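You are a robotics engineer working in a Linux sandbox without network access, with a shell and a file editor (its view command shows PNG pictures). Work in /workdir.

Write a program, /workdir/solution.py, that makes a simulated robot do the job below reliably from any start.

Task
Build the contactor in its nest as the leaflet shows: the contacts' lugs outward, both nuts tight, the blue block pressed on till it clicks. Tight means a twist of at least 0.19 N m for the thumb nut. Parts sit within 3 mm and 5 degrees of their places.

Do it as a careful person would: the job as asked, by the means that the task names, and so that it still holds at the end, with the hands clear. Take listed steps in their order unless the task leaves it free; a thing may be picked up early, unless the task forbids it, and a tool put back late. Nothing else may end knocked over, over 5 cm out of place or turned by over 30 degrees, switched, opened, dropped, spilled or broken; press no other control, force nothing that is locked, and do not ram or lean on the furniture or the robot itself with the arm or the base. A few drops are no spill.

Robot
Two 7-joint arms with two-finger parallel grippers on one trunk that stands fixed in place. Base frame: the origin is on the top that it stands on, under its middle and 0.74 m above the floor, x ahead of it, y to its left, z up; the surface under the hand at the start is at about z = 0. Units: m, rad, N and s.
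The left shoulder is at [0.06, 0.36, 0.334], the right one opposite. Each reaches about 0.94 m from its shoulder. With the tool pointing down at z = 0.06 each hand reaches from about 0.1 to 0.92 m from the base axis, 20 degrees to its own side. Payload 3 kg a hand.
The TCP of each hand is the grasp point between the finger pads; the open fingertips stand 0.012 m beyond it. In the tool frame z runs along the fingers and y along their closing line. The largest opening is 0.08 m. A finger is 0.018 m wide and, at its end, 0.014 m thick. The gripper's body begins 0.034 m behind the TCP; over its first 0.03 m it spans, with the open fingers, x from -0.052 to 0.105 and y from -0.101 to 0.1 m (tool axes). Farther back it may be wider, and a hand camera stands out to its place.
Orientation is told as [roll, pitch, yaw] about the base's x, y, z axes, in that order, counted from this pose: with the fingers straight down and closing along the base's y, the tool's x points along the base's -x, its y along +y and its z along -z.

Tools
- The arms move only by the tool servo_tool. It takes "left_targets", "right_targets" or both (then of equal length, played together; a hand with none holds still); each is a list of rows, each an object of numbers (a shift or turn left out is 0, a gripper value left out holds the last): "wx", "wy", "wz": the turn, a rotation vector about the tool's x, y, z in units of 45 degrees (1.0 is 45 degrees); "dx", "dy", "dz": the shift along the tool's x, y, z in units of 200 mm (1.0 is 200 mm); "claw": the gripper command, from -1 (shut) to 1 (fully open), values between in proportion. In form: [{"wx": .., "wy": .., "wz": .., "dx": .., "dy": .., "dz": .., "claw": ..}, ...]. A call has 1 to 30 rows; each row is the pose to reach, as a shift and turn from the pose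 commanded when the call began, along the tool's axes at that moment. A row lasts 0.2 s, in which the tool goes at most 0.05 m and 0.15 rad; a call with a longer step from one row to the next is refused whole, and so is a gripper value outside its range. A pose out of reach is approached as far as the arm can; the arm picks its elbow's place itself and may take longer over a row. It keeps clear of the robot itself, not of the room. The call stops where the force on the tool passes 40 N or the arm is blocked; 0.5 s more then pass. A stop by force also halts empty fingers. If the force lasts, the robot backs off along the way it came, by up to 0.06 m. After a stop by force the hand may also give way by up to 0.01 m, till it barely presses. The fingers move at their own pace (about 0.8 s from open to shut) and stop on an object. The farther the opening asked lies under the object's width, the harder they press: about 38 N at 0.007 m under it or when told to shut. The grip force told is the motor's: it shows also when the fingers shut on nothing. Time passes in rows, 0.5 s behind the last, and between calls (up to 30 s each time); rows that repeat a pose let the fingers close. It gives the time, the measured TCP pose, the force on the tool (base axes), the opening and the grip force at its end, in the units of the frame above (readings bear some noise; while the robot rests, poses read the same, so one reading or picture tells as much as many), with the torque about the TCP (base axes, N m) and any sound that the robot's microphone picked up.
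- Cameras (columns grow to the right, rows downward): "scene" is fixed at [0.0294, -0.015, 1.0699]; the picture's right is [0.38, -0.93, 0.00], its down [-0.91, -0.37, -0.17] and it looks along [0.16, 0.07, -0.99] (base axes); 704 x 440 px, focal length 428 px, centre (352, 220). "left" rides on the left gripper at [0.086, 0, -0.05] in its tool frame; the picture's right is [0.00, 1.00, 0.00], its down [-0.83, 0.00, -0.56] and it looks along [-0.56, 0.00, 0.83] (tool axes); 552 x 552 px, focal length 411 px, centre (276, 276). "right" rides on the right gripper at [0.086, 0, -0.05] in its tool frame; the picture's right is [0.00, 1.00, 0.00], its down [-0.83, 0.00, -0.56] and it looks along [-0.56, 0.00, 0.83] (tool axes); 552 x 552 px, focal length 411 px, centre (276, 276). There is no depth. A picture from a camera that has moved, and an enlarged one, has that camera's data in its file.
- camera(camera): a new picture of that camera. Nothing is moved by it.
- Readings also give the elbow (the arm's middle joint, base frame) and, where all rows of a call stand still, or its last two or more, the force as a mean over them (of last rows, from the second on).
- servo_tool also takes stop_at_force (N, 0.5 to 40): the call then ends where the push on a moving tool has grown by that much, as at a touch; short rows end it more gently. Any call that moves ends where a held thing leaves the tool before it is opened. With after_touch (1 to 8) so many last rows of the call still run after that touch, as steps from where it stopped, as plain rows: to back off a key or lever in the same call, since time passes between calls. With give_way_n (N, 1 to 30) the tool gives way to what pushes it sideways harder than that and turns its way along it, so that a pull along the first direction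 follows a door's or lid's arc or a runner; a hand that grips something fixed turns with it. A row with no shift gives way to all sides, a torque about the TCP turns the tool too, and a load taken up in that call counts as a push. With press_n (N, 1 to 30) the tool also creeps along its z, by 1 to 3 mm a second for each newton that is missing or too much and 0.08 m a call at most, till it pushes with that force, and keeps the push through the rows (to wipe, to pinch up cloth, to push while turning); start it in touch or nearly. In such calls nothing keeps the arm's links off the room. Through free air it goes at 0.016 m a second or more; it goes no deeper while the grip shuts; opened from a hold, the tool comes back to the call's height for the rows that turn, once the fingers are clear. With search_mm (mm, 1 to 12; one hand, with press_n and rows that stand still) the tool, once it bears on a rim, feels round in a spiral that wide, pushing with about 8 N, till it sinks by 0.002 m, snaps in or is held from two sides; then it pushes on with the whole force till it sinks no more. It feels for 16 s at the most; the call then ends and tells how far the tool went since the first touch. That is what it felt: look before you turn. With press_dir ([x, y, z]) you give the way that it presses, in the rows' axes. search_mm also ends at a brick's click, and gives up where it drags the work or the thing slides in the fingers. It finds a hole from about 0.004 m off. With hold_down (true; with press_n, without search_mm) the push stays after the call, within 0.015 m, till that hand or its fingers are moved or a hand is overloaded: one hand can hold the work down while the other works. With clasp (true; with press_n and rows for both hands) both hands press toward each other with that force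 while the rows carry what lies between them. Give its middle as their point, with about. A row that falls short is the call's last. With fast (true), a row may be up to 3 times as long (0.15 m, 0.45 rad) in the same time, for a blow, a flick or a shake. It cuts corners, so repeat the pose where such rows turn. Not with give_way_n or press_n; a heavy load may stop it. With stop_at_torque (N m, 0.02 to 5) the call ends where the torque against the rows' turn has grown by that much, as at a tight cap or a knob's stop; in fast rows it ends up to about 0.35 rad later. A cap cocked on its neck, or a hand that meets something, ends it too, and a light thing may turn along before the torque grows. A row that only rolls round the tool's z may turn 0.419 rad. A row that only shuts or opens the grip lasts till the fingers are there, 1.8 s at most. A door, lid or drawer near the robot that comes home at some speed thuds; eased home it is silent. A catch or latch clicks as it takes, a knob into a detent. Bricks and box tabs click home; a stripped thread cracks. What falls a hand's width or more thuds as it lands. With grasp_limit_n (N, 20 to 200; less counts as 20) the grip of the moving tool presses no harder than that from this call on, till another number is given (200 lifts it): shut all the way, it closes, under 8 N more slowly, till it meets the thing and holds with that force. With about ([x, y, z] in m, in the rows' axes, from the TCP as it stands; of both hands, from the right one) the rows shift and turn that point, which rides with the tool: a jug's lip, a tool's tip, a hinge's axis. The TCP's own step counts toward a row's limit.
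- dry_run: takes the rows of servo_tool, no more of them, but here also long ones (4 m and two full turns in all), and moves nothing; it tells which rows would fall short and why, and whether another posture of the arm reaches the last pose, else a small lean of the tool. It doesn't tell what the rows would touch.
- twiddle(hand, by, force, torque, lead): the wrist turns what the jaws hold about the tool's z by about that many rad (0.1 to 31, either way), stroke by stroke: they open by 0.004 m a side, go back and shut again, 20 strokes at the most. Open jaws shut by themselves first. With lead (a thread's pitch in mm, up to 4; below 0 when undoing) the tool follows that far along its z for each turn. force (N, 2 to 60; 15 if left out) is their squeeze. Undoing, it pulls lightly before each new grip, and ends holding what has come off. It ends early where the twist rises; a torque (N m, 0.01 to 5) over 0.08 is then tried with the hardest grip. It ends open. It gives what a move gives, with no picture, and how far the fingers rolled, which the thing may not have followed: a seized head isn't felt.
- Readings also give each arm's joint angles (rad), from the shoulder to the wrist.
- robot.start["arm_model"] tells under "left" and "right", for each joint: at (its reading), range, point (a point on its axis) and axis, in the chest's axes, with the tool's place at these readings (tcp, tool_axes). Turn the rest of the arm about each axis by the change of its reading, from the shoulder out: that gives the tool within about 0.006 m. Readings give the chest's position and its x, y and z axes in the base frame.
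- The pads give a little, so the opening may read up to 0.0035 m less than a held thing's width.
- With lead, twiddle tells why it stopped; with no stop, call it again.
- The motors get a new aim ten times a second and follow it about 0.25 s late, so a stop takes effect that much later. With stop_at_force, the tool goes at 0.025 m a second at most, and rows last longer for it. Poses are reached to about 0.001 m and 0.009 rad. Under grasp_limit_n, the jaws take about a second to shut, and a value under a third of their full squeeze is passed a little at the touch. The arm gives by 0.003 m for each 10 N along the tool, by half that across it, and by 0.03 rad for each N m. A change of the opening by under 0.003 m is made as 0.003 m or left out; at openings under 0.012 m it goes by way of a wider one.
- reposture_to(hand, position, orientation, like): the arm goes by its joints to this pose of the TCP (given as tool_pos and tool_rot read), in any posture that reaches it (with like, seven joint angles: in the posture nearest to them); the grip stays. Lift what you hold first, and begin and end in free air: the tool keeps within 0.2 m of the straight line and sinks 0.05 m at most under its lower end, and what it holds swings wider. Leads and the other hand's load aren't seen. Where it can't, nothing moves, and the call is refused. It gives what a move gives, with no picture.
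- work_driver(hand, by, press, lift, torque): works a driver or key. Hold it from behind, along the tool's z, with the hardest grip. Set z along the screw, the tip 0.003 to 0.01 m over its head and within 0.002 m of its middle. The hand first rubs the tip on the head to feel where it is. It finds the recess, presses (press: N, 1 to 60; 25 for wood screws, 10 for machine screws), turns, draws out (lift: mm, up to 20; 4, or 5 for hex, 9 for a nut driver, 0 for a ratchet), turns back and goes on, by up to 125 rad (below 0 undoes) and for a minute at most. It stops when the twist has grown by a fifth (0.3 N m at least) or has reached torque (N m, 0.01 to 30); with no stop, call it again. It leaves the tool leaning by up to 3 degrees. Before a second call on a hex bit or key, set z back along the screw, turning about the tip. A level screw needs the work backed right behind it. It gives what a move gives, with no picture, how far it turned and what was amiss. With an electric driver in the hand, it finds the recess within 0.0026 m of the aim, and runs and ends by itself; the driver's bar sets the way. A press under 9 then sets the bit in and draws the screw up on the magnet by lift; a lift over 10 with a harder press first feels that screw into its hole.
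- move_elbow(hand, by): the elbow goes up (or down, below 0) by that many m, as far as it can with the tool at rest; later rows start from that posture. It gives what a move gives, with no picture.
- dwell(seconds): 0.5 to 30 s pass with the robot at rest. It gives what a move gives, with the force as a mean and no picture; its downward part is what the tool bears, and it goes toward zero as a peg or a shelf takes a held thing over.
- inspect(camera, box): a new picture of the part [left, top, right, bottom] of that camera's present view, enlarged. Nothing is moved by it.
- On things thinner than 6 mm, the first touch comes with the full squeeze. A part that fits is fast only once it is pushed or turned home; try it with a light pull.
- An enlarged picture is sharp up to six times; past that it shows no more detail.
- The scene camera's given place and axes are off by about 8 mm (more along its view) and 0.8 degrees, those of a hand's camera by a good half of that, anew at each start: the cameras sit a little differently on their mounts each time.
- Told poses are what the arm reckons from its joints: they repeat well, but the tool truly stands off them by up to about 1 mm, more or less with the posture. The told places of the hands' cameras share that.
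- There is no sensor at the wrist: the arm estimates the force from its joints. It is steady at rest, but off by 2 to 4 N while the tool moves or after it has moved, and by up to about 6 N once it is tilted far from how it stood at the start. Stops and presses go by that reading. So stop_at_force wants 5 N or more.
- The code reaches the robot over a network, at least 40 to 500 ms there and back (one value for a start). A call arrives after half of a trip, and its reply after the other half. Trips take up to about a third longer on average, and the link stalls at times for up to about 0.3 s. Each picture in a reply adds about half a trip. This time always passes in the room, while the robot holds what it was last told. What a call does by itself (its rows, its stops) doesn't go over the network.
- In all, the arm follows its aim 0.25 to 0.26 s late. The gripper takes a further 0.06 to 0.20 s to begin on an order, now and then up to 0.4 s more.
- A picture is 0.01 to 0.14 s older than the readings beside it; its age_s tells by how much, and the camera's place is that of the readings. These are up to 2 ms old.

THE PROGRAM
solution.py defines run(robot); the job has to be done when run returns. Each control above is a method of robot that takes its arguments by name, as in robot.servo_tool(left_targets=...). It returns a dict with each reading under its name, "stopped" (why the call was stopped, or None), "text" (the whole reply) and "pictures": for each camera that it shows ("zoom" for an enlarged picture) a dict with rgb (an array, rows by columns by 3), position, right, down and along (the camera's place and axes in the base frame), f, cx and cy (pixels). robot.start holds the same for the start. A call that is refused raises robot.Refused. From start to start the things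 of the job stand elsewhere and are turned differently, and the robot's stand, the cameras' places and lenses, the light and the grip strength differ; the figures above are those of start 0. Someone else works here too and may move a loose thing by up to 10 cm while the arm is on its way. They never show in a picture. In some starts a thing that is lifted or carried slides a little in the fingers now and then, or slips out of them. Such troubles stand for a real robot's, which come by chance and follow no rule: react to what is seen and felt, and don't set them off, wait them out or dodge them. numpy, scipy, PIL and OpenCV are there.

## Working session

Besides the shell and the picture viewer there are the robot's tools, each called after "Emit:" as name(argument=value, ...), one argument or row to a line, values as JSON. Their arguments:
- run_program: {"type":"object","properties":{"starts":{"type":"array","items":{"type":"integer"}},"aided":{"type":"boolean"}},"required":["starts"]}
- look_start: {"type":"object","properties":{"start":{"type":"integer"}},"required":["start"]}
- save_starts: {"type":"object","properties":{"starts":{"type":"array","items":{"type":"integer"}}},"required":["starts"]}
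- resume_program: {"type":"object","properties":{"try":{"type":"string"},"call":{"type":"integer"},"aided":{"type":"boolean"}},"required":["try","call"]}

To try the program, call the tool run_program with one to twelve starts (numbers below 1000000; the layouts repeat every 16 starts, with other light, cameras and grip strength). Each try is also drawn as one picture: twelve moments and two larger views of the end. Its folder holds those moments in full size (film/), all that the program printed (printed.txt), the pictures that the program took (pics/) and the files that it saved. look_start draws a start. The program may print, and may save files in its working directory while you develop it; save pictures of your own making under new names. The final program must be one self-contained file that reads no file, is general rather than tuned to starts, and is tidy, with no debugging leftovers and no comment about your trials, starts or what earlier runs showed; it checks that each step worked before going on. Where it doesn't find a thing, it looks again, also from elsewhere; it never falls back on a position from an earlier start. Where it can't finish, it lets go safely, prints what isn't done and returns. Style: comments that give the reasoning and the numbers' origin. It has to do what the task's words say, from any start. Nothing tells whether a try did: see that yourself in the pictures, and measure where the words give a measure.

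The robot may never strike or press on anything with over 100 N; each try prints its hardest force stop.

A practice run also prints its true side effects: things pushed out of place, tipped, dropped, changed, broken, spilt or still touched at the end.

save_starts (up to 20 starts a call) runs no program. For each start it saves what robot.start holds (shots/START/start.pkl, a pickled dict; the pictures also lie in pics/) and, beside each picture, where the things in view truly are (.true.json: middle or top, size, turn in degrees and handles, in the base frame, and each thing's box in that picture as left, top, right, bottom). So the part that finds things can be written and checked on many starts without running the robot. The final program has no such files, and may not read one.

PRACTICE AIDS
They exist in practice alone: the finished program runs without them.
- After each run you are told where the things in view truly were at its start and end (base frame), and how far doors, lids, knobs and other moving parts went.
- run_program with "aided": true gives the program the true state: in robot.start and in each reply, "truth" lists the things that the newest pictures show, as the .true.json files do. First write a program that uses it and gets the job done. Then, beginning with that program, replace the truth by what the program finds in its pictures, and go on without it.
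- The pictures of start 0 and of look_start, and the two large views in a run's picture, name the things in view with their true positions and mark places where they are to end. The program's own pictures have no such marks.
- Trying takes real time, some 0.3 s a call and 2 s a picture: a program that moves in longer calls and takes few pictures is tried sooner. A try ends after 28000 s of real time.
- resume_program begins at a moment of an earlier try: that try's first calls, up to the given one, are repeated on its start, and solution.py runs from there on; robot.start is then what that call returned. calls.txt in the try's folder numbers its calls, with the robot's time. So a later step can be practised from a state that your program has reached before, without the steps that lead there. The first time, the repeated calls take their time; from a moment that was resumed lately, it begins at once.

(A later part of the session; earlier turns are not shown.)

Emit:
run_program(
  starts=[5,12,6],
  aided=true,
)

```text
start 5: the program ran to its end; ended at 35 s after 30 calls; force stops 0; side effects: none; picture: runs/009_start5/film.png
truly, at the start (base frame, m): magnet coil middle [0.279, 0.227, 0.014], turned -14.0 degrees; return spring middle [0.106, -0.236, 0.007], turned -95.0 degrees; contact carrier middle [0.111, 0.067, 0.02], turned -51.0 degrees; contact bridge middle [0.228, -0.349, 0.006], turned -150.0 degrees; contact bridge middle [0.3, -0.472, 0.006], turned 73.0 degrees; contact bridge middle [0.403, -0.252, 0.006], turned -21.0 degrees; terminal rail middle [0.173, -0.035, 0.011], turned 153.0 degrees; fixed contact middle [0.396, -0.467, 0.01], turned -98.0 degrees; fixed contact middle [0.419, -0.531, 0.01], turned -161.0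 degrees; fixed contact middle [0.353, -0.135, 0.01], turned -39.0 degrees; terminal rail middle [0.29, 0.11, 0.011], turned 82.0 degrees; fixed contact middle [0.16, -0.159, 0.01], turned -177.0 degrees; fixed contact middle [0.372, -0.59, 0.01], turned -96.0 degrees; fixed contact middle [0.243, -0.66, 0.01], turned 42.0 degrees; arc chute middle [0.353, -0.072, 0.02], turned -180.0 degrees; thumb nut middle [0.23, -0.509, 0.007], turned 107.0 degrees
truly, at the end (base frame, m): magnet coil middle [0.279, 0.227, 0.014], turned -14.0 degrees; return spring middle [0.106, -0.236, 0.007], turned -95.0 degrees; contact carrier middle [0.111, 0.067, 0.02], turned -51.0 degrees; contact bridge middle [0.228, -0.349, 0.006], turned -150.0 degrees; contact bridge middle [0.3, -0.472, 0.006], turned 73.0 degrees; contact bridge middle [0.403, -0.252, 0.006], turned -21.0 degrees; terminal rail middle [0.173, -0.035, 0.011], turned 153.0 degrees; fixed contact middle [0.396, -0.467, 0.01], turned -98.0 degrees; fixed contact middle [0.419, -0.531, 0.01], turned -161.0 degrees; fixed contact middle [0.353, -0.135, 0.01], turned -39.0 degrees; terminal rail middle [0.29, 0.11, 0.011], turned 82.0 degrees; fixed contact middle [0.16, -0.159, 0.01], turned -177.0 degrees; fixed contact middle [0.372, -0.59, 0.01], turned -96.0 degrees; fixed contact middle [0.243, -0.66, 0.01], turned 42.0 degrees; arc chute middle [0.353, -0.072, 0.02], turned -180.0 degrees; thumb nut middle [0.23, -0.509, 0.007], turned 107.0 degrees
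[-0.028, -0.454, -0.017, 1.602, -0.009, 1.993, -0.051]
[-0.035, -0.452, -0.012, 1.6, -0.007, 1.991, -0.051]
[-0.073, -0.494, -0.117, 2.197, -0.154, 2.021, -0.183]
[0.11, -0.386, 0.312, 2.098, 0.342, 1.962, 0.412]
[-0.079, -0.496, -0.113, 2.199, -0.159, 2.019, -0.19]
[0.103, -0.382, 0.314, 2.096, 0.347, 1.96, 0.41]

start 12: the program ran to its end; ended at 27 s after 30 calls; force stops 0; side effects: none; picture: runs/009_start12/film.png
truly, at the start (base frame, m): magnet coil middle [0.227, 0.343, 0.014], turned -10.0 degrees; return spring middle [0.387, 0.367, 0.007], turned 37.0 degrees; contact carrier middle [0.26, 0.523, 0.02], turned -18.0 degrees; contact bridge middle [0.213, 0.064, 0.006], turned 38.0 degrees; contact bridge middle [0.374, 0.295, 0.006], turned -130.0 degrees; contact bridge middle [0.01, -0.087, 0.006], turned 167.0 degrees; terminal rail middle [0.282, 0.376, 0.011], turned -88.0 degrees; fixed contact middle [0.46, 0.02, 0.01], turned -51.0 degrees; fixed contact middle [0.177, 0.175, 0.01], turned -124.0 degrees; fixed contact middle [0.318, -0.104, 0.01], turned 69.0 degrees; terminal rail middle [0.382, 0.508, 0.011], turned 120.0 degrees; fixed contact middle [0.354, -0.16, 0.01], turned -83.0 degrees; fixed contact middle [0.138, -0.114, 0.01], turned -101.0 degrees; fixed contact middle [0.415, -0.076, 0.01], turned 153.0 degrees; arc chute middle [0.461, 0.279, 0.02], turned 92.0 degrees; thumb nut middle [0.116, -0.009, 0.007], turned -88.0 degrees
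truly, at the end (base frame, m): magnet coil middle [0.227, 0.343, 0.014], turned -10.0 degrees; return spring middle [0.387, 0.367, 0.007], turned 37.0 degrees; contact carrier middle [0.26, 0.523, 0.02], turned -18.0 degrees; contact bridge middle [0.213, 0.064, 0.006], turned 38.0 degrees; contact bridge middle [0.374, 0.295, 0.006], turned -130.0 degrees; contact bridge middle [0.01, -0.087, 0.006], turned 167.0 degrees; terminal rail middle [0.282, 0.376, 0.011], turned -88.0 degrees; fixed contact middle [0.46, 0.02, 0.01], turned -51.0 degrees; fixed contact middle [0.177, 0.175, 0.01], turned -124.0 degrees; fixed contact middle [0.318, -0.104, 0.01], turned 69.0 degrees; terminal rail middle [0.382, 0.508, 0.011], turned 120.0 degrees; fixed contact middle [0.354, -0.16, 0.01], turned -83.0 degrees; fixed contact middle [0.138, -0.114, 0.01], turned -101.0 degrees; fixed contact middle [0.415, -0.076, 0.01], turned 153.0 degrees; arc chute middle [0.461, 0.279, 0.02], turned 92.0 degrees; thumb nut middle [0.116, -0.009, 0.007], turned -88.0 degrees
[-0.031, -0.454, -0.017, 1.6, -0.007, 1.993, -0.049]
[-0.028, -0.457, -0.017, 1.606, -0.01, 1.988, -0.051]
[-0.073, -0.496, -0.113, 2.201, -0.162, 2.018, -0.187]
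[0.106, -0.384, 0.312, 2.096, 0.344, 1.963, 0.408]
[-0.073, -0.494, -0.119, 2.199, -0.157, 2.019, -0.182]
[0.112, -0.387, 0.311, 2.1, 0.344, 1.96, 0.41]

start 6: the program ran to its end; ended at 27 s after 30 calls; force stops 0; side effects: none; picture: runs/009_start6/film.png
truly, at the start (base frame, m): magnet coil middle [0.027, 0.215, 0.014], turned -93.0 degrees; return spring middle [0.446, 0.031, 0.007], turned -146.0 degrees; contact carrier middle [0.186, 0.1, 0.02], turned 85.0 degrees; contact bridge middle [0.47, -0.196, 0.006], turned 12.0 degrees; contact bridge middle [0.456, -0.063, 0.006], turned -68.0 degrees; contact bridge middle [0.238, -0.321, 0.006], turned 19.0 degrees; terminal rail middle [0.422, 0.122, 0.011], turned 8.0 degrees; fixed contact middle [0.352, -0.267, 0.01], turned -164.0 degrees; fixed contact middle [0.206, 0.003, 0.01], turned 58.0 degrees; fixed contact middle [0.211, -0.141, 0.01], turned -133.0 degrees; terminal rail middle [0.43, 0.352, 0.011], turned -93.0 degrees; fixed contact middle [0.304, -0.343, 0.01], turned 4.0 degrees; fixed contact middle [0.414, -0.32, 0.01], turned -173.0 degrees; fixed contact middle [0.151, -0.071, 0.01], turned 151.0 degrees; arc chute middle [0.404, 0.211, 0.02], turned -161.0 degrees; thumb nut middle [0.471, -0.343, 0.007], turned 4.0 degrees
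truly, at the end (base frame, m): magnet coil middle [0.027, 0.215, 0.014], turned -93.0 degrees; return spring middle [0.446, 0.031, 0.007], turned -146.0 degrees; contact carrier middle [0.186, 0.1, 0.02], turned 85.0 degrees; contact bridge middle [0.47, -0.196, 0.006], turned 12.0 degrees; contact bridge middle [0.456, -0.063, 0.006], turned -68.0 degrees; contact bridge middle [0.238, -0.321, 0.006], turned 19.0 degrees; terminal rail middle [0.422, 0.122, 0.011], turned 8.0 degrees; fixed contact middle [0.352, -0.267, 0.01], turned -164.0 degrees; fixed contact middle [0.206, 0.003, 0.01], turned 58.0 degrees; fixed contact middle [0.211, -0.141, 0.01], turned -133.0 degrees; terminal rail middle [0.43, 0.352, 0.011], turned -93.0 degrees; fixed contact middle [0.304, -0.343, 0.01], turned 4.0 degrees; fixed contact middle [0.414, -0.32, 0.01], turned -173.0 degrees; fixed contact middle [0.151, -0.071, 0.01], turned 151.0 degrees; arc chute middle [0.404, 0.211, 0.02], turned -161.0 degrees; thumb nut middle [0.471, -0.343, 0.007], turned 4.0 degrees
[-0.028, -0.454, -0.019, 1.602, -0.009, 1.991, -0.045]
[-0.058, -0.452, 0.0, 1.599, -0.002, 1.997, -0.059]
[-0.07, -0.497, -0.119, 2.201, -0.159, 2.016, -0.185]
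[0.112, -0.382, 0.311, 2.094, 0.342, 1.965, 0.412]
[-0.099, -0.494, -0.098, 2.199, -0.152, 2.011, -0.194]
[0.087, -0.389, 0.33, 2.098, 0.347, 1.965, 0.401]
```

```bash
cd /workdir; ls -la . src dev runs
```

```text
.:
total 48
drwxr-xr-x  9 agent agent 4096 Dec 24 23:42 .
drwxr-xr-x 22 root  root  4096 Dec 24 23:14 ..
drwxr-xr-x  2 agent agent 4096 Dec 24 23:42 dev
drwxr-xr-x  2 agent agent 4096 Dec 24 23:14 pics
drwxr-xr-x 12 agent agent 4096 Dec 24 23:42 runs
drwxr-xr-x 18 agent agent 4096 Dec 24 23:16 shots
-rw-r--r--  1 agent agent 5321 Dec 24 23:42 solution.py
drwxr-xr-x  2 agent agent 4096 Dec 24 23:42 src
drwxr-xr-x  3 agent agent 4096 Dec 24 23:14 start0
drwxr-xr-x  2 agent agent 4096 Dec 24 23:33 view

dev:
total 76
drwxr-xr-x 2 agent agent 4096 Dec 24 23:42 .
drwxr-xr-x 9 agent agent 4096 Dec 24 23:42 ..
-rw-r--r-- 1 agent agent 3217 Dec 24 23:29 dimfit.py
-rw-r--r-- 1 agent agent  422 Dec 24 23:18 e1.py
-rw-r--r-- 1 agent agent 1691 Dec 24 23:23 e2.py
-rw-r--r-- 1 agent agent 1857 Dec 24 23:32 e3.py
-rw-r--r-- 1 agent agent 1774 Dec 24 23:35 e4.py
-rw-r--r-- 1 agent agent  781 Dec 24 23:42 e5.py
-rw-r--r-- 1 agent agent 3634 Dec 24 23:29 models.py
-rw-r--r-- 1 agent agent  780 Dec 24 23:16 mont.py
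-rw-r--r-- 1 agent agent  293 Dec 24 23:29 mount7.pkl
-rw-r--r-- 1 agent agent  293 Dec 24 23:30 mount7b.pkl
-rw-r--r-- 1 agent agent 1088 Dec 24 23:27 rect.py
-rw-r--r-- 1 agent agent  965 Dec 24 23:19 sheet.py
-rw-r--r-- 1 agent agent  292 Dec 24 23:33 t.py
-rw-r--r-- 1 agent agent 5029 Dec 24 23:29 vlib.py
-rw-r--r-- 1 agent agent 4540 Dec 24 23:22 xlib.py

runs:
total 48
drwxr-xr-x 12 agent agent 4096 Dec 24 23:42 .
drwxr-xr-x  9 agent agent 4096 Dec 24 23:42 ..
drwxr-xr-x  3 agent agent 4096 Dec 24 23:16 002_start1
drwxr-xr-x  4 agent agent 4096 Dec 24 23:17 003_start7
drwxr-xr-x  4 agent agent 4096 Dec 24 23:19 004_start7
drwxr-xr-x  4 agent agent 4096 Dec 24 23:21 005_start7
drwxr-xr-x  4 agent agent 4096 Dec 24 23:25 006_start7
drwxr-xr-x  4 agent agent 4096 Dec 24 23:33 007_start9
drwxr-xr-x  4 agent agent 4096 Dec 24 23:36 008_start7
drwxr-xr-x  4 agent agent 4096 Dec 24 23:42 009_start12
drwxr-xr-x  4 agent agent 4096 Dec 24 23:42 009_start5
drwxr-xr-x  4 agent agent 4096 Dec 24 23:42 009_start6

src:
total 36
drwxr-xr-x 2 agent agent 4096 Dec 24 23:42 .
drwxr-xr-x 9 agent agent 4096 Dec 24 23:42 ..
-rw-r--r-- 1 agent agent 2032 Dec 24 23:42 10_geometry.py
-rw-r--r-- 1 agent agent 8161 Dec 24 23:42 20_models.py
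-rw-r--r-- 1 agent agent  402 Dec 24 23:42 25_shapes.py
-rw-r--r-- 1 agent agent 8646 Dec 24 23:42 30_vision.py
```

```bash
cd /workdir; cat src/10_geometry.py src/20_models.py src/25_shapes.py src/30_vision.py
```

```text
"""Builds the contactor in its nest, in the leaflet's order.

The hand cameras do all the looking.  Every thing has a small solid model, and
the model's edges are fitted to the pictures: to find a part on the mat, to see
how it lies in the fingers, to see where its seat is, and to check that it sits.
Parts that cannot be taken straight to their seat (too near an arm's foot, the
leaflet or the frame, or too far off) are first fetched to a free spot.

Poses are 4 x 4 matrices in metres.  Models and grips are written in millimetres.
"""
import itertools
from collections import namedtuple

import cv2
import numpy as np
from scipy.spatial.transform import Rotation

MM = 0.001
DEG = np.pi / 180
BOTH = (-1, 1)
inv = np.linalg.inv
norm = np.linalg.norm


class Trouble(Exception):
    """A step did not work; the text says what was seen or felt."""


# ---------------------------------------------------------------- geometry

def turn(x=0.0, y=0.0, z=0.0):
    return Rotation.from_rotvec([x, y, z]).as_matrix()


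def pose(place=(0, 0, 0), axes=np.eye(3)):
    T = np.eye(4)
    T[:3, :3], T[:3, 3] = axes, place
    return T


def flat(x=0.0, y=0.0, z=0.0, yaw=0.0):
    return pose((x, y, z), turn(z=yaw))


def twist(step):
    """The pose made of a shift and a rotation vector, six numbers in all."""
    return pose(step[:3], turn(*step[3:]))


def untwist(T):
    return np.r_[T[:3, 3], Rotation.from_matrix(T[:3, :3]).as_rotvec()]


def carry(T, points):
    return np.asarray(points) @ T[:3, :3].T + T[:3, 3]


def unit(v):
    return v / np.maximum(norm(v, axis=-1, keepdims=True), 1e-12)


def wrap(angle, period=2 * np.pi):
    return (angle + period / 2) % period - period / 2


def yaw_of(T):
    return np.arctan2(T[1, 0], T[0, 0])


def tilt_of(T):
    return np.arccos(np.clip(T[2, 2], -1, 1))


def raised(T, height):
    return flat(z=height) @ T


def spread(*values):
    """Standard deviations of a pose: three in mm, then three in degrees."""
    return np.array(values, float) * np.repeat([MM, DEG], 3)


# ------------------------------------------------------------ solid models
# A model is a list of pieces.  A piece may have a convex body ("corners" and
# "planes"), sharp "edges", and "wires": centre lines with a radius, whose
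# outline depends on where they are seen from.

def prism(low, high):
    low, high = np.array(low, float) * MM, np.array(high, float) * MM
    sides = unit(np.cross(np.roll(low, -1, 0) - low, high - low))
    planes = np.vstack([np.c_[sides, (sides * low).sum(1)],
                        [0, 0, -1, -low[0, 2]], [0, 0, 1, high[0, 2]]])
    edges = [np.stack([rim, np.roll(rim, -1, 0)], 1) for rim in (low, high)]
    return {"planes": planes, "corners": np.vstack([low, high]),
            "edges": np.concatenate(edges + [np.stack([low, high], 1)])}


def box(x, y, length, width, z0, z1, top=None):
    """An upright box about (x, y); top gives its upper size where it tapers."""
    def rim(a, b, z):
        return [(x + i * a / 2, y + j * b / 2, z) for i, j in ((1, -1), (1, 1), (-1, 1), (-1, -1))]
    return prism(rim(length, width, z0), rim(*(top or (length, width)), z1))


def circle(x, y, diameter, z, count):
    angles = np.arange(count) * 2 * np.pi / count
    return np.c_[x + diameter / 2 * np.cos(angles), y + diameter / 2 * np.sin(angles), np.full(count, z)]


def hoop(x, y, diameter, z, wire=0.0):
    """A level circle: the rim of a bore or, with a wire radius, a turn of a spring."""
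    count = max(12, int(1.5 * diameter))
    rim = circle(x, y, diameter / np.cos(np.pi / count), z, count) * MM
    return {"wires": [(a, b, wire * MM) for a, b in zip(rim, np.roll(rim, -1, 0))]}


def rod(x, y, diameter, z0, z1):
    body = prism(circle(x, y, diameter, z0, 8), circle(x, y, diameter, z1, 8))
    axis = np.array([(x, y, z0), (x, y, z1)]) * MM
    return {"planes": body["planes"], "corners": body["corners"], "wires": [(*axis, diameter / 2 * MM)]}


def pin(x, y, z0, z1):
    """Pins and studs are all 5 mm thick and taper to 3 mm at the tip."""
    return [rod(x, y, 5, z0, z1 - 2), hoop(x, y, 5, z0), hoop(x, y, 3, z1)]


def square_ring(outer, inner, z0, z1):
    middle, wall = (outer + inner) / 4, (outer - inner) / 2
    return ([box(s * middle, 0, wall, outer, z0, z1) for s in BOTH]
            + [box(0, s * middle, inner, wall, z0, z1) for s in BOTH])


class Shape:
    """A model, with points strewn along all of its edges."""

    def __init__(self, pieces, spacing=1.5):
        bodies = [p for p in pieces if "planes" in p]
        most = max(len(p["planes"]) for p in bodies)
        self.planes = np.array([np.resize(p["planes"], (most, 4)) for p in bodies])
        self.hulls = [p["corners"] for p in bodies]
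        self.low, self.high = np.vstack(self.hulls).min(0), np.vstack(self.hulls).max(0)
        self.middle = (self.low + self.high) / 2

        def strew(a, b, radius=0.0):
            count = max(1, int(norm(b - a) / (spacing * MM)))
            points = a + np.outer((np.arange(count) + 0.5) / count, b - a)
            return np.c_[points, np.tile(np.r_[unit(b - a), radius], (count, 1))]

        marks = [strew(a, b, s * radius) for p in pieces for a, b, radius in p.get("wires", ())
                 for s in (BOTH if radius else (1,))]
        for a, b in (edge for p in pieces for edge in p.get("edges", ())):
            # Where pieces join flush there is no edge: two or all four of the
            # quarters round the line are then filled.
            line = strew(a, b)
            u = unit(np.cross(b - a, (1, 0, 0) if abs(line[0, 5]) > 0.7 else (0, 0, 1)))
            v = np.cross(line[0, 3:6], u)
            filled = sum(self.holds(line[:, :3] + 0.25 * MM * (i * u + j * v)) for i in BOTH for j in BOTH)
            marks.append(line[(filled < 2) | (filled == 3)])
        marks = np.vstack(marks)
        self.points, self.tangents, self.radii = marks[:, :3], marks[:, 3:6], marks[:, 6:]

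    def holds(self, points):
        return ((self.planes[..., :3] @ points.T - self.planes[..., 3:]).max(1) < 0).any(0).astype(int)

    def outline(self, eye):
        return self.points + self.radii * unit(np.cross(self.tangents, self.points - eye))

    def hides(self, points, eye):
        """Which points have this body between them and the eye (shrunk a little, to spare its own edges)."""
        rays = unit(points - eye)
        near = norm(np.cross(rays, self.middle - eye), axis=1) < norm(self.high - self.low) / 2
        gap = self.planes[..., 3:] - 0.15 * MM - self.planes[..., :3] @ points[near].T
        rate = self.planes[..., :3] @ (eye - points[near]).T
        cut = gap / np.where(abs(rate) < 1e-12, 1e-12, rate)
        enter = np.where(rate <= -1e-12, cut, 0).max(1)
        leave = np.where(rate > -1e-12, cut, 1).min(1)
        hidden = np.zeros(len(points), bool)
        hidden[near] = (enter < leave).any(0)
        return hidden


# All sizes below were measured in hand-camera pictures taken from several sides.
# Each model has its origin under its middle, on the face that it stands on.

def frame_model():
    """The magnet frame as it stands in the nest, 6 mm over the mat; x runs from wall to wall."""
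    pieces = [box(0, 0, 132, 89.8, 6, 12), box(0, 0, 18, 18, 12, 44), box(0, 0, 18, 18, 44, 46, (16, 16))]
    for s in BOTH:
        pieces += [box(s * 55.05, 0, 21.9, 89.8, 12, 50), box(s * 58.35, 0, 15.3, 89.8, 50, 66),
                   box(0, s * 43.1, 88.2, 3.6, 12, 21.8), box(s * 37, 0, 7.8, 17.8, 12, 45.9)]
        pieces += pin(s * 58, 0, 66, 119.6)
        for t in BOTH:
            pieces += [box(s * 47.4, t * 27.8, 6.6, 34.2, 50, 66)] + pin(s * 58, t * 30, 66, 74)
    return pieces


def nest_model():
    pieces = [box(0, 0, 184, 110, 0, 6)]
    for s, t in itertools.product(BOTH, BOTH):
        pieces += [box(s * 70.5, t * 42.5, 8, 22, 6, 18), box(s * 59, t * 49.5, 15, 8, 6, 18)]
    return pieces


def coil_model():
    return square_ring(42, 19.4, 0, 2.5) + square_ring(37.8, 19.4, 2.5, 25.4) + square_ring(42, 19.4, 25.4, 27.9)


def spring_model():
    # The body is what a mask of the mat shows of it; the turns hide too little to matter.
    body = prism(circle(0, 0, 31.6, 0, 16), circle(0, 0, 31.6, 14, 16))
    return [{"planes": body["planes"] * (1, 1, 1, 0), "corners": body["corners"]},
            hoop(0, 0, 29, 1.3, 1.3), hoop(0, 0, 29, 12.7, 1.3)]


def carrier_model():
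    pieces = [box(0, 0, 81.8, 19.6, 0, 7), box(0, 0, 100, 19.9, 7, 12.2)]
    for x in (-30, 0, 30):
        pieces += [box(x, 0, 13.8, 17.8, 12.2, 28.4), box(x, 0, 5, 13.9, 28.4, 37.5),
                   box(x, 0, 5, 13.9, 37.5, 39.9, (3.1, 12))]
    return pieces


def rail_model():
    pieces = [box(0, 0, 131.9, 25.9, 0, 9.9)]
    for s in BOTH:
        pieces += [hoop(s * 58, 0, 6.1, 9.9), box(s * 15, 0, 6.3, 25.6, 9.9, 13.9),
                   box(s * 43.1, 0, 2.5, 25.6, 9.9, 13.9)]
    return pieces + [piece for x in (-30, 0, 30) for piece in pin(x, 0, 9.9, 22)]


def contact_model():
    """The origin is in the bore; the lug stands at -y, the silver pad lies at +y."""
    return [box(0, -1, 20.8, 33.9, 0, 2.9), box(0, -16.5, 20.8, 2.9, 2.9, 18.9),
            hoop(0, 0, 6.4, 2.9), hoop(0, 10, 8, 3.2)]


def bridge_model():
    return ([box(s * 5.5, 0, 4.8, 45.8, 0, 2.9) for s in BOTH] + [box(0, s * 15.3, 6.2, 15.2, 0, 2.9) for s in BOTH]
            + [box(s * 7.03, 0, 1.74, 45.8, 2.9, 10.9) for s in BOTH])


def chute_model():
    pieces = [box(0, 0, 132, 49.9, 26.2, 31.9), box(0, 0, 22, 12, 31.9, 38.5)]
    for s in BOTH:
        pieces += [box(s * 56.55, 0, 18.9, 49.9, 0, 26.2), box(s * 15, 0, 2.9, 49.8, 7, 26.2),
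                   hoop(s * 58, 0, 6.4, 31.9)]
    return pieces


def nut_model():
    body = prism(circle(0, 0, 24.4, 4, 16), circle(0, 0, 24.4, 14, 16))
    return [{**rod(0, 0, 24.4, 4, 14), "planes": body["planes"], "corners": body["corners"]}, rod(0, 0, 12, 0, 4),
            hoop(0, 0, 24.4, 4), hoop(0, 0, 24.4, 14), hoop(0, 0, 5.6, 14)]


def block_model():
    return [box(0, 0, 39.8, 31.8, 0, 23.9)] + [hoop(s * 11, t * 9, diameter, z) for s in BOTH for t in BOTH
                                               for diameter, z in ((8.6, 24), (5.2, 26))]


SHAPES = {"frame": Shape(frame_model(), 2.5), "nest": Shape(nest_model(), 3), "coil": Shape(coil_model()),
          "spring": Shape(spring_model()), "carrier": Shape(carrier_model()), "rail": Shape(rail_model()),
          "contact": Shape(contact_model(), 1), "bridge": Shape(bridge_model(), 1), "chute": Shape(chute_model()),
          "nut": Shape(nut_model(), 1), "block": Shape(block_model())}


# ---------------------------------------------------------- fitting models

class Thing:
    def __init__(self, kind, T, shape=None):
        self.kind, self.T, self.shape = kind, T, shape or SHAPES[kind]


class View:
    """A picture, the camera's pose as told, and (T) its pose as best known."""

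    def __init__(self, picture, mount=np.eye(4)):
        axes = np.array([picture["right"], picture["down"], picture["along"]]).T
        self.told = pose(picture["position"], Rotation.from_matrix(axes).as_matrix())
        self.T = self.told @ mount
        self.rgb, self.f = picture["rgb"], picture["f"]
        self.centre = np.array([picture["cx"], picture["cy"]]) - 0.5
        self.size = np.array(self.rgb.shape[1::-1])
        self.fingers = []
        # The root lifts the edges of the black frame; the blur calms the grain.
        self.image = cv2.GaussianBlur(np.sqrt(self.rgb.astype(np.float32) / 255), (0, 0), 0.9)

    def project(self, points):
        local = carry(inv(self.T), points)
        return local[..., :2] / np.maximum(local[..., 2:], 1e-3) * self.f + self.centre

    def inside(self, pixels, border=0):
        return ((pixels >= border) & (pixels <= self.size - 1 - border)).all(-1)

    def ground(self, pixels, height=0.0):
        """Where the rays through these pixels meet a level plane."""
        local = (np.asarray(pixels, float) - self.centre) / self.f
        rays = np.concatenate([local, np.ones_like(local[..., :1])], -1) @ self.T[:3, :3].T
        return self.T[:3, 3] + rays * (height - self.T[2, 3]) / np.minimum(rays[..., 2:], -1e-3)

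    def scale(self, point):
        """Pixels per metre at that point."""
        return self.f / norm(point - self.T[:3, 3])

    def visible(self, thing, others):
        """The numbers of the thing's edge points that nothing hides."""
        eye = self.T[:3, 3]
        points = carry(thing.T, thing.shape.outline(carry(inv(thing.T), eye)))
        keep = np.flatnonzero(self.inside(self.project(points), 4))
        for other in dict.fromkeys([thing, *self.fingers, *others]):
            back = inv(other.T)
            keep = keep[~other.shape.hides(carry(back, points[keep]), carry(back, eye))]
        return keep

    def traces(self, shape, T, keep):
        """Edge points in the model's frame, their pixels, and the edges' normals in the picture."""
        points = shape.outline(carry(inv(T), self.T[:3, 3]))[keep]
        pixels = self.project(carry(T, points))
        along = unit(self.project(carry(T, points + 1e-4 * shape.tangents[keep])) - pixels)
        return points, pixels, np.c_[-along[:, 1], along[:, 0]]

    def seek(self, pixels, normals, reach):
        """Looks along each normal for a colour step: gives its offset and its clearness (0 to 1)."""
        steps = np.arange(-int(reach) - 2, int(reach) + 3)
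        lines = pixels[:, None] + steps[:, None] * normals[:, None]
        along = np.c_[normals[:, 1], -normals[:, 0]][:, None]
        colours = sum(cv2.remap(self.image, (lines + k * along).astype(np.float32), None, cv2.INTER_LINEAR,
                                borderMode=cv2.BORDER_REPLICATE) for k in (-3, -1, 1, 3)) / 4
        slope = norm(colours[:, 2:] - colours[:, :-2], axis=2)
        before, peak, after, steps = slope[:, :-2], slope[:, 1:-1], slope[:, 2:], steps[2:-2]
        # Near steps are preferred to strong ones, as a part shows many parallel edges.
        merit = ((peak >= before) & (peak > after)) * peak / (peak + 0.06) * np.exp(-(steps / (0.85 * reach)) ** 2)
        best = np.arange(len(pixels)), merit.argmax(1)
        before, peak, after = before[best], peak[best], after[best]
        fraction = np.clip(0.5 * (before - after) / np.minimum(before - 2 * peak + after, -1e-9), -0.5, 0.5)
        return steps[best[1]] + fraction, (merit[best] > 0) * np.clip((peak - 0.012) / 0.03, 0, 1)


def fit(views, things, others=(), reaches=(2, 1.2, 0.7, 0.5), view_spread=None, mount_spread=None):
    """Moves things, and cameras too, till the models' edges lie on the pictures' edges.

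    things maps each thing to how far it may be from where it is thought to be (None: it is known).
    With view_spread each camera pose is corrected, with mount_spread all of them alike as well.
    reaches are the widths of the search, in mm, round by round.  others only hide edges.
    Gives the mount's correction.
    """
    movers = list(things) + list(views)
    spreads = list(things.values()) + [view_spread] * len(views) + [mount_spread]
    prior = np.concatenate([np.full(6, 1e-8) if s is None else np.maximum(s, 1e-8) for s in spreads]) ** -2
    first = [mover.T for mover in movers]
    state = np.zeros(len(prior))
    for number, reach in enumerate(reaches):
        if number % 3 == 0:
            shown = {(view, thing): view.visible(thing, [*things, *others]) for view in views for thing in things}
        rows, misses, weights, softness = [], [], [], []
        for (view, thing), keep in shown.items():
            if len(keep) == 0:
                continue
            points, pixels, normals = view.traces(thing.shape, thing.T, keep)
            scale = view.scale(carry(thing.T, points.mean(0)))
            offsets, clearness = view.seek(pixels, normals, max(2.0, reach * MM * scale))
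            # An edge in the picture spans a plane with the camera; the point has to lie in it.
            planes = unit(np.c_[normals, -(((pixels - view.centre) * normals).sum(1) + offsets) / view.f])
            relative = inv(view.T) @ thing.T
            seen, own = carry(relative, points), planes @ relative[:3, :3]
            row = np.zeros((len(keep), len(movers) + 1, 6))
            row[:, movers.index(thing)] = np.c_[own, np.cross(points, own)]
            row[:, movers.index(view)] = row[:, -1] = -np.c_[planes, np.cross(seen, planes)]
            rows.append(row.reshape(len(keep), -1))
            misses.append((planes * seen).sum(1))
            # Bevels blur an edge by about 0.3 mm, and no edge is better than a pixel.
            weights.append(clearness / max(0.3 * MM, 1 / scale) ** 2)
            softness.append(np.full(len(keep), max(0.35 * reach * MM, 0.7 / scale)))
        if not rows:
            break
        rows, misses, weights, softness = (np.concatenate(v) for v in (rows, misses, weights, softness))
        step = np.zeros(len(state))
        for _ in range(5):
            robust = weights / (1 + ((misses + rows @ step) / softness) ** 2)
            step = -np.linalg.solve(rows.T @ (robust[:, None] * rows) + np.diag(prior),
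                                    rows.T @ (robust * misses) + prior * state)
        state += step
        for i, mover in enumerate(movers):
            mount = twist(state[-6:]) if mover in views else np.eye(4)
            mover.T = first[i] @ mount @ twist(state[6 * i:6 * i + 6])
    return twist(state[-6:])


def support(view, thing, others=()):
    """The share of a thing's visible edges that the picture bears out."""
    keep = view.visible(thing, others)
    if len(keep) < 12:
        return 0.0
    points, pixels, normals = view.traces(thing.shape, thing.T, keep)
    near = max(1.0, 0.35 * MM * view.scale(carry(thing.T, points.mean(0))))
    offsets, clearness = view.seek(pixels, normals, 2 * near)
    return float(np.mean(clearness * (abs(offsets) < near)))


def scan(view, thing, poses, others=(), blur=0.7):
    """Rates many poses of a thing at once, by how well edges in the picture run along the model's."""
    keep = view.visible(thing, others)
    if len(keep) == 0:
        return np.zeros(len(poses))
    keep = keep[::max(1, len(keep) // 400)]
    dx, dy = (cv2.Sobel(view.image, cv2.CV_32F, *order, scale=0.25) for order in ((1, 0), (0, 1)))
    # Directions are kept as doubled angles, so that it does not matter which side is the brighter.
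    field = np.dstack([(dx * dx - dy * dy).sum(2), (2 * dx * dy).sum(2)])
    field /= (dx * dx + dy * dy).sum(2, keepdims=True) + 0.04 ** 2
    field = cv2.GaussianBlur(field, (0, 0), max(0.7, blur * MM * view.scale(thing.T[:3, 3])))
    poses = inv(view.T) @ np.array(poses)
    points = thing.shape.outline(carry(inv(thing.T), view.T[:3, 3]))[keep]
    ends = [(points + k * thing.shape.tangents[keep]) @ poses[:, :3, :3].transpose(0, 2, 1) + poses[:, None, :3, 3]
            for k in (0, 1e-4)]
    pixels, ahead = (e[..., :2] / e[..., 2:] * view.f + view.centre for e in ends)
    along = unit(ahead - pixels)
    found = cv2.remap(field, pixels.astype(np.float32), None, cv2.INTER_LINEAR)
    return (found[..., 0] * (along[..., 1] ** 2 - along[..., 0] ** 2)
            - found[..., 1] * 2 * along[..., 0] * along[..., 1]).mean(1)
```

```bash
cd /workdir; cat dev/xlib.py dev/e5.py dev/sheet.py; cat shots/0/pics/000_scene.true.json | head -80
```

```text
import numpy as np, time, os, pickle, json
from scipy.spatial.transform import Rotation as Rot
R0=np.diag([-1.,1,-1])
CAM_T=np.array([0.086,0,-0.05])
CAM_R=np.array([[0,1,0],[-0.8263,0,-0.5633],[-0.5633,0,0.8263]]).T
def Rz(a): return Rot.from_euler('z',a).as_matrix()
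def Ry(a): return Rot.from_euler('y',a).as_matrix()
class X:
    def __init__(s,robot):
        s.r=robot; s.s=dict(robot.start); s.log=[]
    def up(s,r):
        s.s.update({k:v for k,v in r.items() if k!='pictures'}); return r
    def pose(s,h):
        return np.array(s.s[h+'_tool_pos']), Rot.from_euler('xyz',s.s[h+'_tool_rot']).as_matrix()@R0
    def rows(s,h,p,R,claw=None,step=0.048,astep=0.145,via=None):
        p0,Q=s.pose(h); d=Q.T@(np.array(p)-p0); w=Rot.from_matrix(Q.T@R).as_rotvec()
        n=max(1,int(np.ceil(max(np.linalg.norm(d)/step,np.linalg.norm(w)/astep))))
        out=[]
        for i in range(1,n+1):
            a=i/n; r=dict(zip(('dx','dy','dz'),map(float,a*d/0.2))); r.update(zip(('wx','wy','wz'),map(float,a*w/(np.pi/4))))
            if claw is not None: r['claw']=claw
            out.append(r)
        return out
    def go(s,h,p,R,claw=None,step=0.048,**kw):
        rows=s.rows(h,p,R,claw,step)
        r=s.up(s.r.servo_tool(**{h+'_targets':rows},**kw))
        q,Q=s.pose(h)
        e=np.linalg.norm(q-p); a=Rot.from_matrix(Q.T@R).magnitude()
        if r['stopped'] or e>0.003 or a>0.02: print('GO',h,np.round(p,3),'err',round(e,4),round(a,3),r['stopped'])
        return r
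    def snap(s,h,tag,box=None):
        if box is None: r=s.r.camera(camera=h); p=r['pictures'][h]
        else: r=s.r.inspect(camera=h,box=[int(b) for b in box]); p=r['pictures']['zoom']
        p=dict(p); p['tag']=tag; p['hand']=h
        if h!='scene': p['tool']=s.pose(h); p['q']=s.s[h+'_joint angles']; p['opening']=s.s[h+'_opening']
        s.log.append(p); return p
    def viewpose(s,tgt,yaw,dist,pitch=0.):
        R=Rz(yaw)@Ry(pitch)@R0
        al=R@CAM_R[:,2]
        return np.array(tgt)-dist*al-R@CAM_T, R
    def save(s,name='log.pkl'):
        pickle.dump(s.log,open(name,'wb'))
QLO=np.array([-2.86234,-1.72788,-2.86234,0.10472,-2.86234,-0.57596,-3.64774]); QHI=np.array([2.86234,1.72788,2.86234,3.03687,2.86234,3.12414,2.07694])
SH=np.array([0.06,-0.36,0.334]); MIR=np.diag([1.,-1,1])
def rz(a): c,s=np.cos(a),np.sin(a); return np.array([[c,-s,0],[s,c,0],[0,0,1]])
def ry(a): c,s=np.cos(a),np.sin(a); return np.array([[c,0,s],[0,1,0],[-s,0,c]])
UP=np.array([0.0825,0,0.316]); FO=np.array([-0.0825,0,0.384])
def fk(h,q):
    R3=rz(q[0])@ry(q[1])@rz(q[2]); E=SH+R3@UP; R4=R3@ry(q[3]); W=E+R4@FO
    R6=R4@rz(q[4])@ry(q[5]); R=R6@rz(q[6]); p=W+R6@[-0.088,0,0.207]
    return (MIR@p,MIR@R@MIR) if h=='left' else (p,R)
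def ik(h,p,R,q7s=np.arange(-3.6,2.05,0.05)):
    if h=='left': p,R=MIR@p,MIR@R@MIR
    out=[]; a,b=np.linalg.norm(UP),np.linalg.norm(FO)
    for q7 in q7s:
        R6=R@rz(-q7); W=p-R6@[-0.088,0,0.207]; d=np.linalg.norm(SH-W)
        c=(d*d-a*a-b*b)/(2*a*b)
        if abs(c)>1: continue
        q4=np.arccos(c)+np.arctan2(UP[0],UP[2])-np.arctan2(FO[0],FO[2])
        v4=-(FO+ry(-q4)@UP); v6=R6.T@(SH-W)
        m=np.hypot(v6[0],v6[2])
        if abs(v4[2])>m: continue
        for sg in (1,-1):
            q6=np.arctan2(-v6[0],v6[2])+sg*np.arccos(v4[2]/m); q6=(q6+1.8)%(2*np.pi)-1.8
            v5=ry(q6)@v6
            q5=(np.arctan2(v4[1],v4[0])-np.arctan2(v5[1],v5[0])+np.pi)%(2*np.pi)-np.pi
            R3=R6@ry(-q6)@rz(-q5)@ry(-q4)
            for s2 in (1,-1):
                q=np.array([np.arctan2(s2*R3[1,2],s2*R3[0,2]),s2*np.arccos(np.clip(R3[2,2],-1,1)),np.arctan2(s2*R3[2,1],-s2*R3[2,0]),q4,q5,q6,q7])
                if (q>QLO).all() and (q<QHI).all(): out.append(q)
    return np.array(out).reshape(-1,7)
def bestq(h,p,R):
    Q=ik(h,np.array(p),R)
    Q=Q[(Q>QLO+0.08).all(1)&(Q<QHI-0.08).all(1)]
    if not len(Q): return None
    return Q[np.argmin(Q[:,2]**2+Q[:,4]**2)]
def euler(R): return [float(a) for a in Rot.from_matrix(R@R0.T).as_euler('xyz')]
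def rp(s,h,p,R,q=None):
    if q is None: q=bestq(h,p,R)
    if q is None: print('no ik',h,np.round(p,3)); return None
    try: r=s.up(s.r.reposture_to(hand=h,position=[float(a) for a in p],orientation=euler(R),like=[float(a) for a in q]))
    except s.r.Refused as e: print('refused',h,np.round(p,3),np.round(q,2),e); return None
    a,A=s.pose(h)
    if r['stopped'] or np.abs(q-r[h+'_joint angles']).max()>0.05 or np.linalg.norm(a-p)>0.002: print('rp',h,np.round(q,2),np.round(r[h+'_joint angles']-q,2),np.round(a-p,4),r['stopped'])
    return r
X.rp=rp
def run(robot):
    x=X(robot)
    def park(h):
        s=1 if h=='left' else -1
        x.rp(h,[0.40,s*0.38,0.68],R0)
    for h in ('left','right'):
        p,R=x.pose(h); x.go(h,p+[-0.03,0,0.12],R); park(h); print(x.s[h+'_joint angles'])
    for h,s in (('left',1),('right',-1)):
        for y in (0.45,0.15):
            R=Ry(np.radians(34))@R0
            x.go(h,np.array([0.28,s*y,0.55])-R@CAM_T,R); x.up(robot.dwell(seconds=0.5)); print(x.s[h+'_joint angles'])
            T=[x.snap(h,'t',[a,b,a+276,b+276]) for b in (0,276) for a in (0,276)]
            del x.log[-4:]
            p=dict(T[0]); p['rgb']=np.vstack([np.hstack([T[0]['rgb'],T[1]['rgb']]),np.hstack([T[2]['rgb'],T[3]['rgb']])]); p['tag']=f'survey {s*y}'
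            x.log.append(p)
        park(h)
    x.save()
import sys,pickle,numpy as np,cv2
from PIL import Image
def sheet(ims,out,cols=3,size=None):
    ims=[cv2.resize(i,(size,size*i.shape[0]//i.shape[1]),interpolation=cv2.INTER_AREA if size<i.shape[1] else cv2.INTER_CUBIC) if size else i for i in ims]
    H=max(i.shape[0] for i in ims);W=max(i.shape[1] for i in ims)
    rows=(len(ims)+cols-1)//cols
    S=np.zeros((rows*H,cols*W,3),np.uint8)
    for k,i in enumerate(ims):
        S[k//cols*H:k//cols*H+i.shape[0],k%cols*W:k%cols*W+i.shape[1]]=i
    Image.fromarray(S).save(out)
def gam(im,g): return (255*(im/255.)**g).astype(np.uint8)
if __name__=='__main__':
    L=pickle.load(open(sys.argv[1],'rb'))
    idx=eval(sys.argv[2]); g=float(sys.argv[4]) if len(sys.argv)>4 else 1
    ims=[]
    for i in idx:
        im=gam(L[i]['rgb'],g).copy(); cv2.putText(im,f"{i} {L[i]['tag']}",(5,15),0,0.5,(255,255,0),1); ims.append(im)
    sheet(ims,'view/a.png',int(sys.argv[3]),int(sys.argv[5]) if len(sys.argv)>5 else None)
{"time_s": 0.0, "things": [{"name": "magnet coil", "centre": [0.3, 0.317, 0.014], "size": [0.042, 0.042, 0.028], "yaw": -12.0, "tilt": 0, "foot_top_z": [0.0, 0.028], "box": [257, 127, 281, 152]}, {"name": "return spring", "centre": [0.442, 0.133, 0.007], "size": [0.032, 0.031, 0.014], "yaw": -48.0, "tilt": 0, "foot_top_z": [0.0, 0.014], "box": [350, 111, 362, 124]}, {"name": "contact carrier", "centre": [0.239, 0.444, 0.02], "size": [0.1, 0.02, 0.04], "yaw": 132.0, "tilt": 0, "foot_top_z": [0.0, 0.04], "box": [194, 133, 234, 154]}, {"name": "contact bridge", "centre": [0.369, -0.081, 0.006], "size": [0.016, 0.046, 0.011], "yaw": 96.0, "tilt": 0, "foot_top_z": [0.0, 0.011], "box": [417, 163, 429, 182]}, {"name": "contact bridge", "centre": [0.366, -0.15, 0.006], "size":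 [0.016, 0.046, 0.011], "yaw": -35.0, "tilt": 0, "foot_top_z": [0.0, 0.011], "box": [440, 174, 456, 193]}, {"name": "contact bridge", "centre": [0.251, -0.18, 0.006], "size": [0.016, 0.046, 0.011], "yaw": 157.0, "tilt": 0, "foot_top_z": [0.0, 0.011], "box": [435, 221, 453, 238]}, {"name": "terminal rail", "centre": [0.078, 0.163, 0.011], "size": [0.132, 0.026, 0.022], "yaw": 91.0, "tilt": 0, "foot_top_z": [0.0, 0.022], "box": [264, 228, 317, 257]}, {"name": "fixed contact", "centre": [0.12, 0.059, 0.01], "size": [0.021, 0.034, 0.019], "yaw": 20.0, "tilt": 0, "foot_top_z": [0.0, 0.019], "box": [329, 238, 343, 247]}, {"name": "fixed contact", "centre": [0.181, -0.248, 0.01], "size": [0.021, 0.034, 0.019], "yaw": 59.0, "tilt": 0, "foot_top_z": [0.0, 0.019], "box": [452, 258, 469, 273]}, {"name": "fixed contact", "centre": [0.154, -0.035, 0.01], "size": [0.021, 0.034, 0.019], "yaw": -130.0, "tilt": 0, "foot_top_z": [0.0, 0.019], "box": [368, 237, 384, 250]}, {"name": "terminal rail", "centre": [0.382, 0.448, 0.011], "size": [0.132, 0.026, 0.022], "yaw": 160.0, "tilt": 0, "foot_top_z": [0.0, 0.022], "box": [215, 74, 257, 117]}, {"name": "fixed contact", "centre": [0.396, 0.031, 0.01], "size": [0.021, 0.034, 0.019], "yaw": 64.0, "tilt": 0, "foot_top_z": [0.0, 0.019], "box": [378, 139, 394, 155]}, {"name": "fixed contact", "centre": [0.301, 0.011, 0.01], "size": [0.021, 0.034, 0.019], "yaw": 18.0, "tilt": 0, "foot_top_z": [0.0, 0.019], "box": [373, 179, 387, 189]}, {"name": "fixed contact", "centre": [0.335, -0.288, 0.01], "size": [0.021, 0.034, 0.019], "yaw": 68.0, "tilt": 0, "foot_top_z": [0.0, 0.019], "box": [488, 206, 505, 222]}, {"name": "arc chute", "centre": [0.412, 0.276, 0.02], "size": [0.132, 0.05, 0.039], "yaw": 110.0, "tilt": 0, "foot_top_z": [0.0, 0.039], "box": [274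, 94, 327, 119]}, {"name": "thumb nut", "centre": [0.097, -0.078, 0.007], "size": [0.025, 0.024, 0.014], "yaw": -80.0, "tilt": 0, "foot_top_z": [0.0, 0.014], "box": [379, 266, 389, 277]}]}
```

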